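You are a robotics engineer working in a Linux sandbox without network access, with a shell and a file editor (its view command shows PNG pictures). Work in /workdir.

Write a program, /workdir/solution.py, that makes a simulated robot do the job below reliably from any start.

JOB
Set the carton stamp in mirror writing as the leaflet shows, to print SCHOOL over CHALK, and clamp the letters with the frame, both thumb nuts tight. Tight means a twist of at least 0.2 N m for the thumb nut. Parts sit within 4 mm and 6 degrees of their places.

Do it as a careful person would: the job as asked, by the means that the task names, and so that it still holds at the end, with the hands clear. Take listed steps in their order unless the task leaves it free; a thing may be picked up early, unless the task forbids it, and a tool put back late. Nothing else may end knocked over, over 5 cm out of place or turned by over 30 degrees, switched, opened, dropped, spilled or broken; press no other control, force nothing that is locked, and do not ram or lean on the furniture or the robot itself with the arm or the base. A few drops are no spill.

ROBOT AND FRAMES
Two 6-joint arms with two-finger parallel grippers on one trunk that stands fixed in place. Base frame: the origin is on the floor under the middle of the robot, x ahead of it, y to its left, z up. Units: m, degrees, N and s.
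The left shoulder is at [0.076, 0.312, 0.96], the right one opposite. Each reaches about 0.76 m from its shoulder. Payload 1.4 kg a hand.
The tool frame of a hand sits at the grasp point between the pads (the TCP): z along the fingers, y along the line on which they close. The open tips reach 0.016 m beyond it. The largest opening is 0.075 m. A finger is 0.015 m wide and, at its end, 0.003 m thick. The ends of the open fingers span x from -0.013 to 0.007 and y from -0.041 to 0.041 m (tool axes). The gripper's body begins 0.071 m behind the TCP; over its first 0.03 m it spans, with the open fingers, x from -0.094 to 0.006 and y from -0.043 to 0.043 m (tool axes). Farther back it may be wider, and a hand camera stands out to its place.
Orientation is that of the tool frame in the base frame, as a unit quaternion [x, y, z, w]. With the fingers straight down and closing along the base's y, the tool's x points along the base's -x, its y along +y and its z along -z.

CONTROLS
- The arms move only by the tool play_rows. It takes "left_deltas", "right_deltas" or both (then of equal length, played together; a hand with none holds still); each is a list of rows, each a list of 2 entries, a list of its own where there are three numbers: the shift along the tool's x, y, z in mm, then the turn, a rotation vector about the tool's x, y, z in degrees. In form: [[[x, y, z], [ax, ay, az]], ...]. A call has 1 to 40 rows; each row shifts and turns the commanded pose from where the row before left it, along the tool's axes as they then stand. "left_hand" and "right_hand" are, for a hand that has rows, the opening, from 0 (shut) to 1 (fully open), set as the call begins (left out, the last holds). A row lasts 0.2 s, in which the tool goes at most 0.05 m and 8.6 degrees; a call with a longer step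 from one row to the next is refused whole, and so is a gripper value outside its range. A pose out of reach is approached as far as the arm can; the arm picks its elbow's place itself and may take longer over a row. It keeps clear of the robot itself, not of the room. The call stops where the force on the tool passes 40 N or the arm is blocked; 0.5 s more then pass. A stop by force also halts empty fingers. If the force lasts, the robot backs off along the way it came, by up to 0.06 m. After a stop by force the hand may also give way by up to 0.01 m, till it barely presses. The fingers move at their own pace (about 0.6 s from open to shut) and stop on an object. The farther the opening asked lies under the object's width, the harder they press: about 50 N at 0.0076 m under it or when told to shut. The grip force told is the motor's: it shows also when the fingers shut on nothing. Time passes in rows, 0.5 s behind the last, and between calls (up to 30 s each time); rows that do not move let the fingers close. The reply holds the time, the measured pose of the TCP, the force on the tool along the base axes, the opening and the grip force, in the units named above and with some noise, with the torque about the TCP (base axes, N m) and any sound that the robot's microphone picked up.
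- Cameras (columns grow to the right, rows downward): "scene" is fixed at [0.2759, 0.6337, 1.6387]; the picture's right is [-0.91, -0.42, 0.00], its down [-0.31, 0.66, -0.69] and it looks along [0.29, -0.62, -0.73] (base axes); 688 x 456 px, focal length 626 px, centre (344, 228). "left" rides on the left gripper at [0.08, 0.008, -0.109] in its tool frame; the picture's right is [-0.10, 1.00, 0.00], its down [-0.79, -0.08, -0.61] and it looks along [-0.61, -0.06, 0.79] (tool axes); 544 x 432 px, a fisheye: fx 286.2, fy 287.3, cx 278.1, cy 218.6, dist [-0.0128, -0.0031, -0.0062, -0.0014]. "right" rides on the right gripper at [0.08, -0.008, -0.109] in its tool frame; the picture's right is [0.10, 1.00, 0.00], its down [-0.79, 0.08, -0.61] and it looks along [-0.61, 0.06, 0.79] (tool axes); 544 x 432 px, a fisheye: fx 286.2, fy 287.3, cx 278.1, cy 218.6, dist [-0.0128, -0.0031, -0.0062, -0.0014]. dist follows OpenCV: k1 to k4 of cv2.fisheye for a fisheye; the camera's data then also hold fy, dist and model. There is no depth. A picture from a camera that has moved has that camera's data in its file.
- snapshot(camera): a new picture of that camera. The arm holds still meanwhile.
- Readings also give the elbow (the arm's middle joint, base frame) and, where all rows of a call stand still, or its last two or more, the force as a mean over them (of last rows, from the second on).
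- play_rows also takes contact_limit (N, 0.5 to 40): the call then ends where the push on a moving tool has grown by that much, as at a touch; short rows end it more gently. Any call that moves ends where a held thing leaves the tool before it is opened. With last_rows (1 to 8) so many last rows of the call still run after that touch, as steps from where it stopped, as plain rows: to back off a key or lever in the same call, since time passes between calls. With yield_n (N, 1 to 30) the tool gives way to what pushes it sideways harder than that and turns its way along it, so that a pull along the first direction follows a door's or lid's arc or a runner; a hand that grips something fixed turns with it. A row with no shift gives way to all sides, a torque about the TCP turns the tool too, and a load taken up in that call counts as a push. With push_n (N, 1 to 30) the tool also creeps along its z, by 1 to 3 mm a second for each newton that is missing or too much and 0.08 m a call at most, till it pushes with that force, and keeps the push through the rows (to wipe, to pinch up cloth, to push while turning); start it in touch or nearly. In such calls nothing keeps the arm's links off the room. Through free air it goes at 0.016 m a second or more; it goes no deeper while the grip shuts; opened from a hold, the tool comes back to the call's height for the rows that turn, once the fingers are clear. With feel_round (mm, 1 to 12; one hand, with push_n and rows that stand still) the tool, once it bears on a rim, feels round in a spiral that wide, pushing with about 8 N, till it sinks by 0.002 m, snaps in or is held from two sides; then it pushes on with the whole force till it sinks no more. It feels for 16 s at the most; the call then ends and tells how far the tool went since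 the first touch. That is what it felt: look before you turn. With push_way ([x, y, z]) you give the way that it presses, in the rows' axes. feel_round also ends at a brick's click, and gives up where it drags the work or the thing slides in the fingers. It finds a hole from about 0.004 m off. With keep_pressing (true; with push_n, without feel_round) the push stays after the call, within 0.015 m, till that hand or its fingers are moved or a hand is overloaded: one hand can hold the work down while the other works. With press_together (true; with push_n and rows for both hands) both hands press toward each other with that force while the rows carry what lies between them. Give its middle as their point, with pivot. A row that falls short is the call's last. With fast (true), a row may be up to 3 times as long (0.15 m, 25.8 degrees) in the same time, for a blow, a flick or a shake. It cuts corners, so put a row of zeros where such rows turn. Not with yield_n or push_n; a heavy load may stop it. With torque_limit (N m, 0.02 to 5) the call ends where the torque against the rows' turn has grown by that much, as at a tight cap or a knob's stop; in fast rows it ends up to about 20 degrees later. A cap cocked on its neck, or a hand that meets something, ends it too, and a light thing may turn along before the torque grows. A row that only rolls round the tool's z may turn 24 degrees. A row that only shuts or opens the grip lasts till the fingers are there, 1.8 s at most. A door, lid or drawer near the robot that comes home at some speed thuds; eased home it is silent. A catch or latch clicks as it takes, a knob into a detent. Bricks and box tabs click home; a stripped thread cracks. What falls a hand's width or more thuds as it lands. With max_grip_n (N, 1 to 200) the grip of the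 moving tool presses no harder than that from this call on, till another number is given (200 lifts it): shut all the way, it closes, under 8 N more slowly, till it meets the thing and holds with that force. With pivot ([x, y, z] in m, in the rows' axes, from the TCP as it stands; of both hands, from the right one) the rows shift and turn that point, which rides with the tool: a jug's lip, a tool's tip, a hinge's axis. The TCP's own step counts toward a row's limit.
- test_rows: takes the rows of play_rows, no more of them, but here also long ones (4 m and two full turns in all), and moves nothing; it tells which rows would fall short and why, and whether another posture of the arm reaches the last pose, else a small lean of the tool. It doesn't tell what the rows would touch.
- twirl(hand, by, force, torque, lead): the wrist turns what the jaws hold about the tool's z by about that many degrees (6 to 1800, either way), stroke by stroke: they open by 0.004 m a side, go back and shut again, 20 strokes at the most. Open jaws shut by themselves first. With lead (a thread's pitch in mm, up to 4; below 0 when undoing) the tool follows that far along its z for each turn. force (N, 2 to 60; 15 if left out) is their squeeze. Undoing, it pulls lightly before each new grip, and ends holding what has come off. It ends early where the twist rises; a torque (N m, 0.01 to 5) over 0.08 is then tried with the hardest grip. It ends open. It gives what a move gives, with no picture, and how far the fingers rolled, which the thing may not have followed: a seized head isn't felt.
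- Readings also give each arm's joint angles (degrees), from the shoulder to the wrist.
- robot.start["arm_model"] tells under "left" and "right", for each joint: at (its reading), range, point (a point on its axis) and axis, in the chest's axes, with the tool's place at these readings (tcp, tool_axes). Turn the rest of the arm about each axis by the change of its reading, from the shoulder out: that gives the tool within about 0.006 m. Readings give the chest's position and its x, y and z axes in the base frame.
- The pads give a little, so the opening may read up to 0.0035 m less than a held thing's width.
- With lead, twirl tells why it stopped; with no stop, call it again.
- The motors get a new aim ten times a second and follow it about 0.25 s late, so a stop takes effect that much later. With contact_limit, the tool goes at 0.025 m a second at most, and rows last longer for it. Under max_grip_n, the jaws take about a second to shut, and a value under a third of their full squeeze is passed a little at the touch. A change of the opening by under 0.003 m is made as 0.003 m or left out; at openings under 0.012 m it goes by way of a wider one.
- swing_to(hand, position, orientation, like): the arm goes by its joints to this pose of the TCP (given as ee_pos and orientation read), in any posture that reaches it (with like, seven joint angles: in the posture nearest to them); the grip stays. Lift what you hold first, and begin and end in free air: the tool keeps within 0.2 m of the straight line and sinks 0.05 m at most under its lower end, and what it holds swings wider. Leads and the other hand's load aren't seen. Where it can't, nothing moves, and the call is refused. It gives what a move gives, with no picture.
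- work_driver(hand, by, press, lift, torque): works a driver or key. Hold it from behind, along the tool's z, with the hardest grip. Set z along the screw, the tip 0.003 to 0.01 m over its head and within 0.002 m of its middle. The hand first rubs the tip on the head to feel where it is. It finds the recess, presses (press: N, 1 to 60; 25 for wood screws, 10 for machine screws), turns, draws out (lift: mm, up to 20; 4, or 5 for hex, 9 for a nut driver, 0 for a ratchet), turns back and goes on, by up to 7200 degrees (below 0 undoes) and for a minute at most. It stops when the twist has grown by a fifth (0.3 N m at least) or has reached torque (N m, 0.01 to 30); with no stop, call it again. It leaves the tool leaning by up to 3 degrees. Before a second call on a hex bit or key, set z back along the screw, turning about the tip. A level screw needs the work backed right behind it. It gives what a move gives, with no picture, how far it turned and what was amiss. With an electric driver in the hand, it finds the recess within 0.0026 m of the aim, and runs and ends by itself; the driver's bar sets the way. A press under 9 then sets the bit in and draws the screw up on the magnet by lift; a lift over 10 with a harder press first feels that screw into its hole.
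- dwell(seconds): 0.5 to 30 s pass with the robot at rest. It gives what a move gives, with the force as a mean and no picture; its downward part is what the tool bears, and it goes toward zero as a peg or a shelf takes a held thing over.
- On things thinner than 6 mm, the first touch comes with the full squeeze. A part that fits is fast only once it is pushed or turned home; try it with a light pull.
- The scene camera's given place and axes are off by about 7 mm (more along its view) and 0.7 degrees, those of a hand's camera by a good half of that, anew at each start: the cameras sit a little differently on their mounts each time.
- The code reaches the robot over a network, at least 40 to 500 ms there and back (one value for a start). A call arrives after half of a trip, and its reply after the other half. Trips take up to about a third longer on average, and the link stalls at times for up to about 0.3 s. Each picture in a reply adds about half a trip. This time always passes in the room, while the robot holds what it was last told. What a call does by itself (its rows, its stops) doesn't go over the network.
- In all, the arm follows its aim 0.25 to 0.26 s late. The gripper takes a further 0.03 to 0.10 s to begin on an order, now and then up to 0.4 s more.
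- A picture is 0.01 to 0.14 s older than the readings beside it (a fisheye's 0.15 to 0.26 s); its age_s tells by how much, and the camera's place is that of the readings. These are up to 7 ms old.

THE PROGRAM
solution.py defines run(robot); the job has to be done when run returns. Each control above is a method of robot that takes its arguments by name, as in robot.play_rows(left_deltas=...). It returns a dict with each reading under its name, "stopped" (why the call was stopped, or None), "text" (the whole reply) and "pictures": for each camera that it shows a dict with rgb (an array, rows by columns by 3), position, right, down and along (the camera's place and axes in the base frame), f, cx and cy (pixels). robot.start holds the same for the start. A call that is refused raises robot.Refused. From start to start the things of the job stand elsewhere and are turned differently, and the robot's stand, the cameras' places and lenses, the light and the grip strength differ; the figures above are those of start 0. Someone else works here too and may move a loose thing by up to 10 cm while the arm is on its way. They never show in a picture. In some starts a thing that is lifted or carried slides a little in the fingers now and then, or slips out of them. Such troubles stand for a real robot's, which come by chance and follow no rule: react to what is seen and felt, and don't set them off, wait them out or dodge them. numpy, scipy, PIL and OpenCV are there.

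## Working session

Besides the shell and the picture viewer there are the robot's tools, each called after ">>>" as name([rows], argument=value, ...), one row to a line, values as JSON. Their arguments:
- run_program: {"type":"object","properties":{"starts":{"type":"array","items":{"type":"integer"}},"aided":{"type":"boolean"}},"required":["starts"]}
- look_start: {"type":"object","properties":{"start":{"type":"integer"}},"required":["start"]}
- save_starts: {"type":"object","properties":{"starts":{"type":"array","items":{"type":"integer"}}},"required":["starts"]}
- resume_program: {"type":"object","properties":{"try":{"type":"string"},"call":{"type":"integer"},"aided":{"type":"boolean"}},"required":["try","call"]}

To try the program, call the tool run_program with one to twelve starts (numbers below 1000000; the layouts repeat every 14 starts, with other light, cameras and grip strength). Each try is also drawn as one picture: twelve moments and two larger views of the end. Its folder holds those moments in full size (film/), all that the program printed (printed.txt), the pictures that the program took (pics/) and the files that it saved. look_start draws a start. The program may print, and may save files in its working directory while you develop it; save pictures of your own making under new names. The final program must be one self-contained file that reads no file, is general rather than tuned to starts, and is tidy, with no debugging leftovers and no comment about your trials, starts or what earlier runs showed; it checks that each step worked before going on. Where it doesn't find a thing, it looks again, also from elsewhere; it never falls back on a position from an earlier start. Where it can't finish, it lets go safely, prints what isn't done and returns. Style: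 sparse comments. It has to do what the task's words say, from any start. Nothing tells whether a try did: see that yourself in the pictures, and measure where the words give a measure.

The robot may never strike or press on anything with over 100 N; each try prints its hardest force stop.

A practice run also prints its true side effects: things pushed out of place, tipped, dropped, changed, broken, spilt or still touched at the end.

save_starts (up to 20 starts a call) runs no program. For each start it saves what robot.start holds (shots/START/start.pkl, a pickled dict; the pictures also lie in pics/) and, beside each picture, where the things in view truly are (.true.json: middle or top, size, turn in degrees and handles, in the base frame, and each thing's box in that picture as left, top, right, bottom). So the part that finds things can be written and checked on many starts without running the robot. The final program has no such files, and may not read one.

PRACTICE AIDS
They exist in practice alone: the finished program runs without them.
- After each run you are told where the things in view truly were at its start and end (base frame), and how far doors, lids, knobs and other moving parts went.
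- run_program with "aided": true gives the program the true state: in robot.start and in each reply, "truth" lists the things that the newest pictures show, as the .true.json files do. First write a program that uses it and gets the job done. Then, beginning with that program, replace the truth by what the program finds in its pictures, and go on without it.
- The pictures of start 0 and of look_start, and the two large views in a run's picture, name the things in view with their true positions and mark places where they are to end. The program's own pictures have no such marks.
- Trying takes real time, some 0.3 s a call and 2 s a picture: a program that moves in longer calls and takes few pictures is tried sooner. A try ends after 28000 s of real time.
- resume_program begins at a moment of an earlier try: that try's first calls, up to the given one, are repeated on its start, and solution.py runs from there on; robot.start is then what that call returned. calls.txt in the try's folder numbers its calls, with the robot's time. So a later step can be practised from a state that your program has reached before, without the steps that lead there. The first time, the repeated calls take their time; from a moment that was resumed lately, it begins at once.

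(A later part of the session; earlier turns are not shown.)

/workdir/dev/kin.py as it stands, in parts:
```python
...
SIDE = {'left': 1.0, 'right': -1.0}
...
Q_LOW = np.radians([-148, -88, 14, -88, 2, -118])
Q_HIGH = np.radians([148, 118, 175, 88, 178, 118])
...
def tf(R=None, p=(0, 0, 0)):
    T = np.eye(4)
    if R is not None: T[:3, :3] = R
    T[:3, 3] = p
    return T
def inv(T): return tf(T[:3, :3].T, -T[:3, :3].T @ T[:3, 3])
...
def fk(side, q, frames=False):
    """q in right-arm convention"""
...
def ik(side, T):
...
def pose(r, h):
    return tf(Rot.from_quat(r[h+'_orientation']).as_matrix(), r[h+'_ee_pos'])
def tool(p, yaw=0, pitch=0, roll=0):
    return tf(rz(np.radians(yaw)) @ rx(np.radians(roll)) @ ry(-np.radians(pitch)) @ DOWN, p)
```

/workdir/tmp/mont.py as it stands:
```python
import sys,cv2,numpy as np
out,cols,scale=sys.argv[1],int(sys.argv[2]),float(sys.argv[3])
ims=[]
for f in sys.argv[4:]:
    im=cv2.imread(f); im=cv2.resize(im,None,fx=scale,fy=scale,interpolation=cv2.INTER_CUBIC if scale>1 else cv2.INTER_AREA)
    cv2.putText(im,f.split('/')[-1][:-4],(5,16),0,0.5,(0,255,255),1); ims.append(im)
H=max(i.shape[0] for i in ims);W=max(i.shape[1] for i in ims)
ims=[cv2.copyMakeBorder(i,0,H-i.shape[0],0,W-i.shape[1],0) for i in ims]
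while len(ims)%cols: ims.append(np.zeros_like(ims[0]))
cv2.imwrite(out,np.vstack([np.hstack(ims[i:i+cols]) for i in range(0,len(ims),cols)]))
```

View /workdir/tmp/a.png

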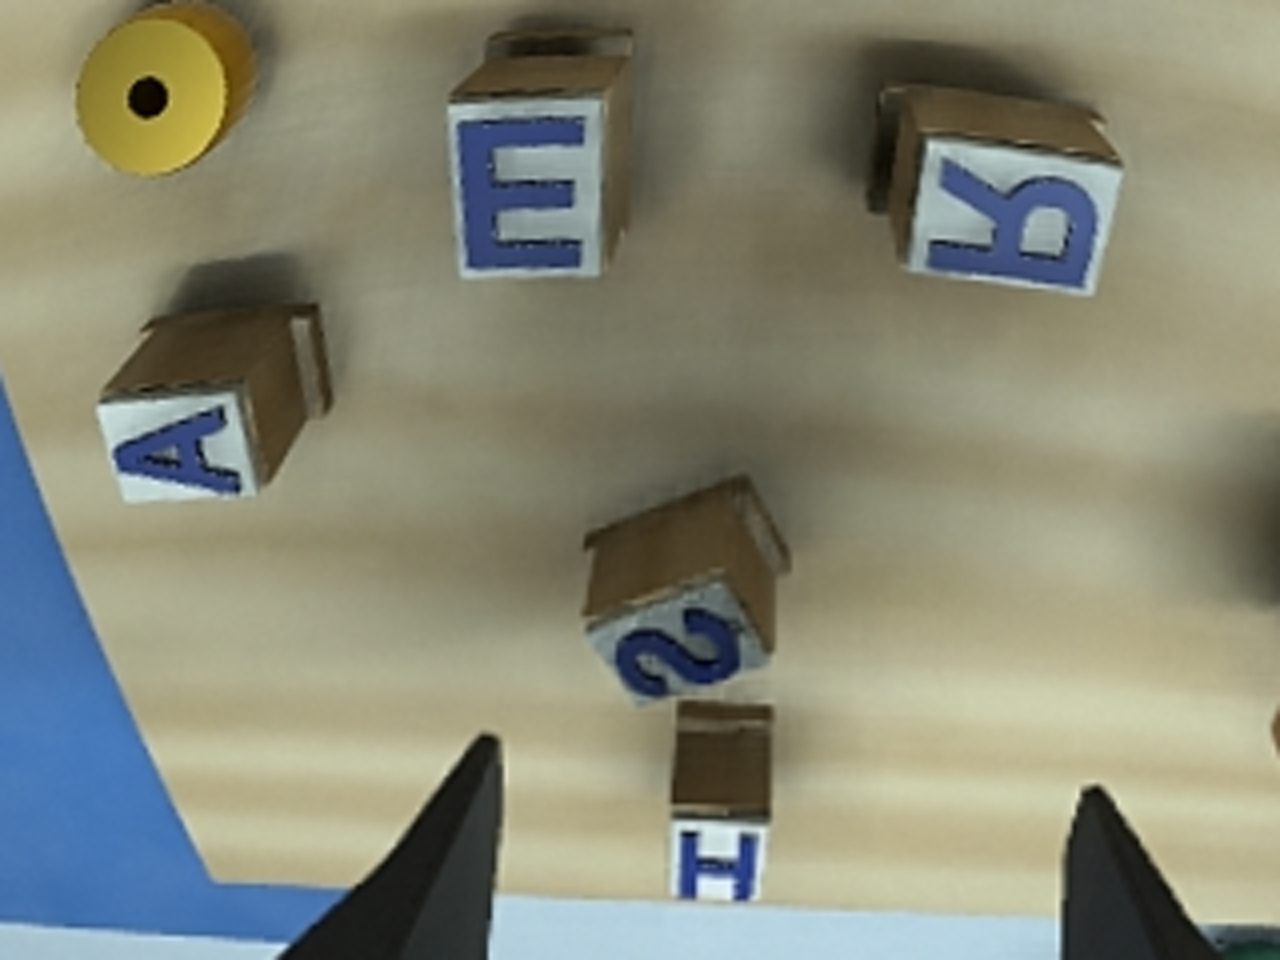

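View /workdir/tmp/b.png

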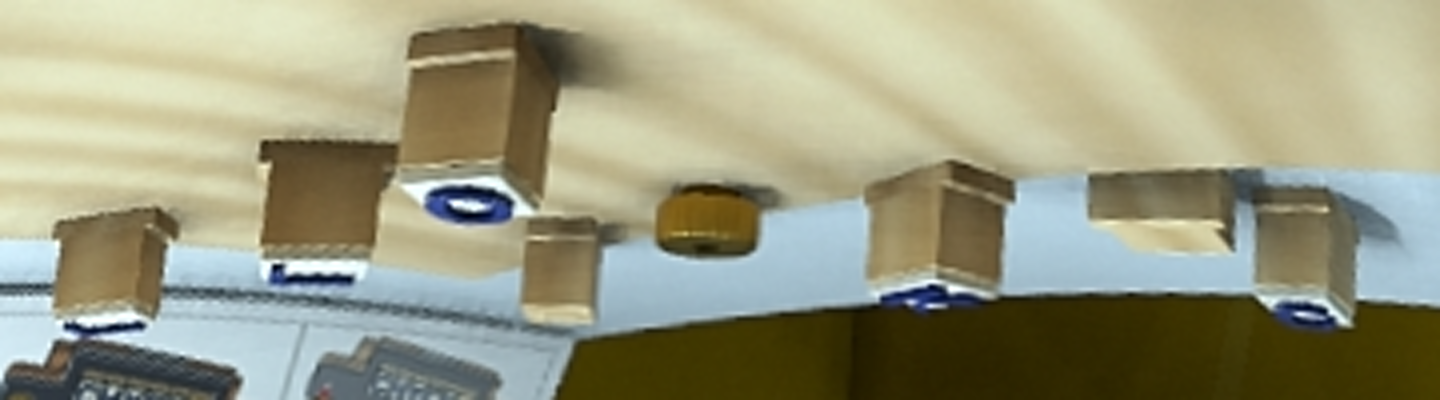

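```bash
cd /workdir; cat > tmp/st.py <<'E'
import json,glob,numpy as np,cv2
im=np.full((4*330,4*420,3),255,np.uint8)
for s in range(14):
    T={}
    for f in glob.glob(f'shots/{s}/pics/*.true.json'):
        for t in json.load(open(f))['things']: T[(t['name'],tuple(t['centre']))]=t
    fr=[t for t in T.values() if t['name']=='clamp frame'][0]['centre']
    ox,oy=(s%4)*420,(s//4)*330
    P=lambda x,y:(int(ox+180-y*400),int(oy+320-x*400))
    cv2.rectangle(im,P(fr[0]-.06,fr[1]-.35),P(fr[0]+.26,fr[1]+.35),(150,200,230),1)
    cv2.rectangle(im,P(fr[0]-.052,fr[1]-.118),P(fr[0]+.052,fr[1]+.118),(0,0,0),1)
    cv2.rectangle(im,P(fr[0]+.135-.052,fr[1]-.118),P(fr[0]+.135+.052,fr[1]+.118),(0,0,200),1)
    for y in(-.3,.3): cv2.circle(im,P(.06,y),4,(0,0,0),-1); cv2.ellipse(im,P(.06,y),(212,212),0,200,340,(200,200,200),1)
    cv2.putText(im,str(s),(ox+10,oy+20),0,.6,(0,0,0),1)
    for t in T.values():
        n=t['name']
        if 'block' in n or 'nut' in n:
            l='n' if 'nut' in n else '_' if 'blank' in n else n[7].upper()
            c=t['centre']; a=np.radians(t['yaw']+90)
            col=(0,0,255) if t['tilt']>5 else (200,0,0)
            cv2.circle(im,P(c[0],c[1]),6,col,1); cv2.line(im,P(c[0],c[1]),P(c[0]+.025*np.cos(a),c[1]+.025*np.sin(a)),col,1)
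            cv2.putText(im,l,np.add(P(c[0],c[1]),(6,-3)).tolist(),0,.4,(0,100,0),1)
    print(s,len(T),sorted(set(t['name'] for t in T.values() if 'block' not in t['name'])))
cv2.imwrite('tmp/a.png',im)
E
python tmp/st.py
```

```text
0 16 ['clamp frame', 'thumb nut']
1 16 ['clamp frame', 'thumb nut']
2 16 ['clamp frame', 'thumb nut']
3 16 ['clamp frame', 'thumb nut']
4 16 ['clamp frame', 'thumb nut']
5 16 ['clamp frame', 'thumb nut']
6 16 ['clamp frame', 'thumb nut']
7 16 ['clamp frame', 'thumb nut']
8 16 ['clamp frame', 'thumb nut']
9 16 ['clamp frame', 'thumb nut']
10 16 ['clamp frame', 'thumb nut']
11 16 ['clamp frame', 'thumb nut']
12 16 ['clamp frame', 'thumb nut']
13 16 ['clamp frame', 'thumb nut']
```

View /workdir/tmp/a.png

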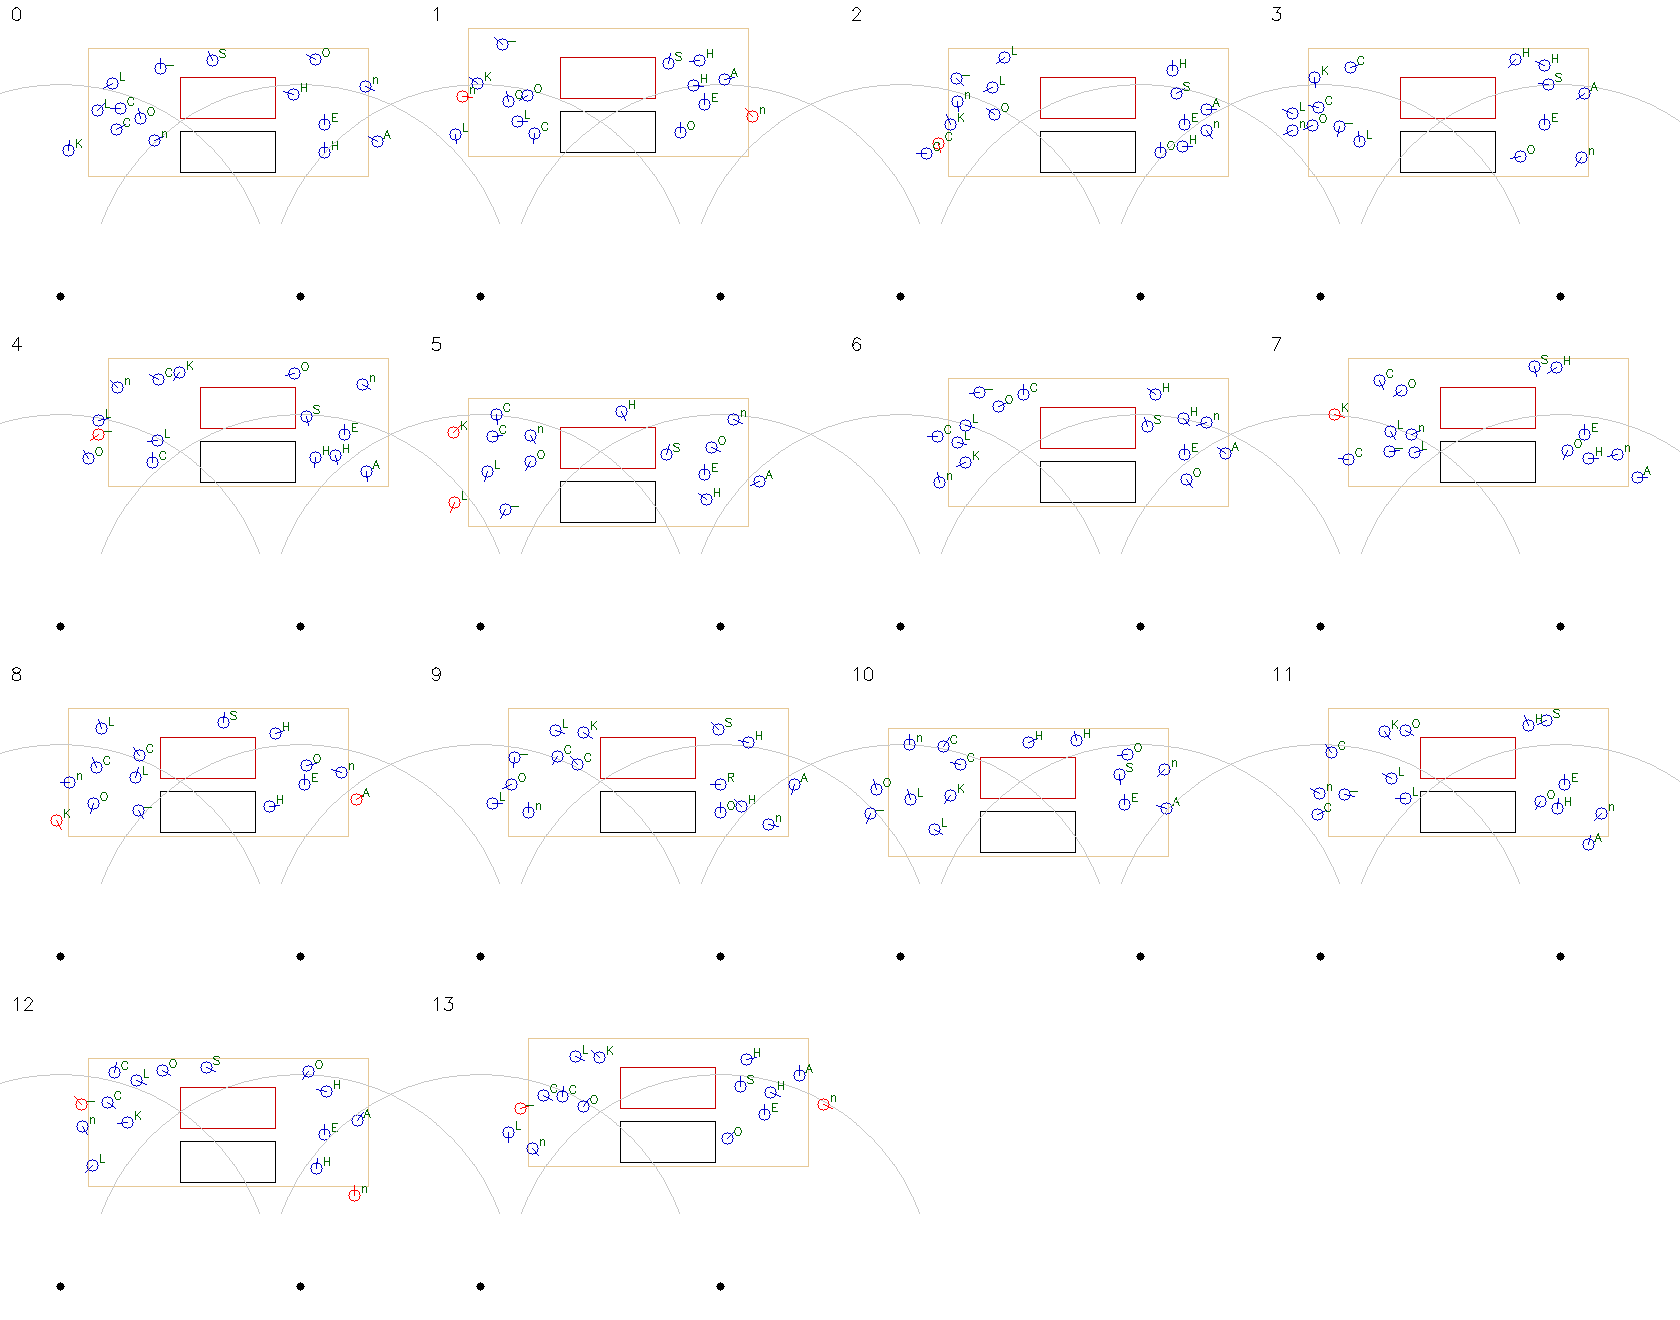

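```bash
cd /workdir; cat > dev/exp2.py <<'E'
import pickle, time
np.set_printoptions(precision=3,suppress=True,linewidth=150)
STILL=[[0,0,0],[0,0,0]]
def row(A,B):
    D=inv(A)@B
    return [(D[:3,3]*1000).tolist(),Rot.from_matrix(D[:3,:3]).as_rotvec(degrees=True).tolist()]
def ok(h,T,margin=0.015):
    q,m=ik(h,T); return m>margin and (q>Q_LOW+0.05).all() and (q<Q_HIGH-0.05).all()
def jpath(h,A,B):
    a,b=ik(h,A)[0],ik(h,B)[0]
    n=1
    while True:
        P=[A]+[fk(h,a+(b-a)*(i+1)/n) for i in range(n-1)]+[B]
        R=[row(x,y) for x,y in zip(P,P[1:])]
        if max(max(np.linalg.norm(r[0])/48,np.linalg.norm(r[1])/8.4) for r in R)<=1: return R
        n+=1
def aim(h,P,d,turn=0,pitch=0):
    az=np.degrees(np.arctan2(P[1]-0.3*SIDE[h],P[0]-0.06))
    for p in range(pitch,60,3):
        T=tool(P,az+turn,p)@tf(p=(0,0,-d))
        if ok(h,T): return T
class X:
    def __init__(s,robot):
        s.robot=robot; s.C={h:pose(robot.start,h) for h in SIDE}; s.last=robot.start; s.log=[]
    def go(s,G,still=2,**k):
        R={h:jpath(h,s.C[h],B) for h,B in G.items()}; n=max(map(len,R.values()))+still
        s.last=r=s.robot.play_rows(**{h+'_deltas':v+[STILL]*(n-len(v)) for h,v in R.items()},**k); s.C.update(G)
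        for h,B in G.items():
            e=np.linalg.norm((pose(r,h)-B)[:3,3])
            if e>0.018 or r['stopped']: print('OFF',h,B[:3,3],e,r['stopped'])
        return r
    def snap(s,c,tag=''):
        r=s.robot.snapshot(camera=c); s.log.append(dict(cam=c,tag=tag,pic=r['pictures'][c],read={k:v for k,v in s.last.items() if k not in('pictures','truth')},truth=r.get('truth'),cmd=dict(s.C))); return r
    def save(s): pickle.dump(s.log,open('log.pkl','wb'))
E
cat > dev/e5.py <<'E'
def run(robot):
    x=X(robot); home=dict(x.C)
    F=np.array([t['centre'] for t in robot.start['truth'] if t['name']=='clamp frame'][0]); F[2]=0.76
    for dx,dy in [(0.0,0.33),(0.16,0.33),(0.17,0.19),(0.02,0.19)]:
        G={h:aim(h,F+(dx,dy*SIDE[h],0),0.15) for h in SIDE}
        x.go({h:T for h,T in G.items() if T is not None})
        for h in SIDE: x.snap(h,'survey')
    x.go({'left':aim('left',np.array([0.4,0.35,0.76]),0.16),'right':aim('right',F+(0.22,0,0),0.19)}); x.snap('right','survey')
    things={}
    for l in x.log:
        for t in l['truth']: things[t['name'],tuple(t['centre'])]=t
    rest={h:aim(h,np.array([0.38,0.38*SIDE[h],0.76]),0.17) for h in SIDE}
    x.go(rest)
    n=0
    for t in things.values():
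        if t['tilt']>5 or (('nut' in t['name'] or 'blank' in t['name']) and n<1):
            n+=t['tilt']<=5
            P=np.array(t['centre']); h='left' if P[1]>F[1] else 'right'
            for turn,p in((-45,12),(0,0),(45,12)):
                T=aim(h,P,0.085,turn,p)
                if T is None or T[2,3]<0.815: continue
                x.go({h:T}); x.snap(h,t['name'])
            x.go({h:rest[h]},0)
    x.save(); print(len(things),len(x.log),x.last['time_s'])
E
cat dev/kin.py dev/exp2.py dev/e5.py > solution.py
```

```text
(no output)
```

>>> run_program(starts=[1,13], aided=true)

```text
start 1: the program ran to its end; ended at 41 s after 36 calls; force stops 0; side effects: none; picture: runs/008_start1/film.png
truly, at the start (base frame, m): letter s block middle [0.641, -0.172, 0.766], turned -100.0 degrees; letter c block middle [0.466, 0.165, 0.766], turned 87.0 degrees; letter h block middle [0.587, -0.234, 0.766], turned 174.0 degrees; letter o block middle [0.561, 0.181, 0.766], turned 32.0 degrees; letter o block middle [0.47, -0.2, 0.766], turned -90.0 degrees; letter l block middle [0.465, 0.362, 0.755], turned 97.0 degrees; letter c block middle [0.547, 0.229, 0.766], turned -79.0 degrees; letter h block middle [0.648, -0.248, 0.766], turned 3.0 degrees; letter a block middle [0.602, -0.311, 0.766], turned -172.0 degrees; letter l block middle [0.496, 0.206, 0.766], turned -178.0 degrees; letter k block middle [0.592, 0.306, 0.766], turned -35.0 degrees; blank block middle [0.69, 0.245, 0.764], turned -37.0 degrees; clamp frame middle [0.47, -0.02, 0.771], turned -90.0 degrees; thumb nut middle [0.558, 0.343, 0.752], turned 175.0 degrees; thumb nut middle [0.51, -0.38, 0.752], turned -50.0 degrees; letter e block middle [0.54, -0.26, 0.766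], turned -90.0 degrees
truly, at the end (base frame, m): letter s block middle [0.641, -0.172, 0.766], turned -100.0 degrees; letter c block middle [0.466, 0.165, 0.766], turned 87.0 degrees; letter h block middle [0.587, -0.234, 0.766], turned 174.0 degrees; letter o block middle [0.561, 0.181, 0.766], turned 32.0 degrees; letter o block middle [0.47, -0.2, 0.766], turned -90.0 degrees; letter l block middle [0.465, 0.362, 0.755], turned 97.0 degrees; letter c block middle [0.547, 0.229, 0.766], turned -79.0 degrees; letter h block middle [0.648, -0.248, 0.766], turned 3.0 degrees; letter a block middle [0.602, -0.311, 0.766], turned -172.0 degrees; letter l block middle [0.496, 0.206, 0.766], turned -178.0 degrees; letter k block middle [0.592, 0.306, 0.766], turned -35.0 degrees; blank block middle [0.69, 0.245, 0.764], turned -37.0 degrees; clamp frame middle [0.47, -0.02, 0.771], turned -90.0 degrees; thumb nut middle [0.558, 0.343, 0.752], turned 175.0 degrees; thumb nut middle [0.51, -0.38, 0.752], turned -50.0 degrees; letter e block middle [0.54, -0.26, 0.766], turned -90.0 degrees
18 18 40.7

start 13: the program ran to its end; ended at 44 s after 36 calls; force stops 0; side effects: none; picture: runs/008_start13/film.png
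truly, at the start (base frame, m): letter s block middle [0.56, -0.35, 0.766], turned -90.0 degrees; letter c block middle [0.537, 0.141, 0.766], turned 151.0 degrees; letter h block middle [0.544, -0.427, 0.766], turned 157.0 degrees; letter o block middle [0.51, 0.042, 0.766], turned -132.0 degrees; letter o block middle [0.43, -0.319, 0.766], turned -136.0 degrees; letter l block middle [0.444, 0.23, 0.755], turned 90.0 degrees; letter c block middle [0.533, 0.095, 0.766], turned -96.0 degrees; letter h block middle [0.626, -0.367, 0.766], turned -166.0 degrees; letter a block middle [0.586, -0.499, 0.766], turned -89.0 degrees; letter l block middle [0.634, 0.062, 0.766], turned 158.0 degrees; letter k block middle [0.631, 0.002, 0.766], turned -42.0 degrees; blank block middle [0.505, 0.199, 0.758], turned -168.0 degrees; clamp frame middle [0.42, -0.17, 0.771], turned -90.0 degrees; thumb nut middle [0.404, 0.17, 0.758], turned 133.0 degrees; thumb nut middle [0.515, -0.559, 0.747], turned 156.0 degrees; letter e block middle [0.49, -0.41, 0.766], turned -90.0 degrees
truly, at the end (base frame, m): letter s block middle [0.56, -0.35, 0.766], turned -90.0 degrees; letter c block middle [0.537, 0.141, 0.766], turned 151.0 degrees; letter h block middle [0.544, -0.427, 0.766], turned 157.0 degrees; letter o block middle [0.51, 0.042, 0.766], turned -132.0 degrees; letter o block middle [0.43, -0.319, 0.766], turned -136.0 degrees; letter l block middle [0.444, 0.23, 0.755], turned 90.0 degrees; letter c block middle [0.533, 0.095, 0.766], turned -96.0 degrees; letter h block middle [0.626, -0.367, 0.766], turned -166.0 degrees; letter a block middle [0.586, -0.499, 0.766], turned -89.0 degrees; letter l block middle [0.634, 0.062, 0.766], turned 158.0 degrees; letter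 k block middle [0.631, 0.002, 0.766], turned -42.0 degrees; blank block middle [0.505, 0.199, 0.758], turned -168.0 degrees; clamp frame middle [0.42, -0.17, 0.771], turned -90.0 degrees; thumb nut middle [0.404, 0.17, 0.758], turned 133.0 degrees; letter r block middle [0.49, -0.35, 0.766], turned 0.0 degrees; letter e block middle [0.49, -0.41, 0.766], turned -90.0 degrees
18 18 43.5
```

```bash
cd /workdir; python tmp/mont.py tmp/a.png 5 0.72 $(ls runs/008_start1/pics/*.png | grep -v 000_)
```

```text
(no output)
```

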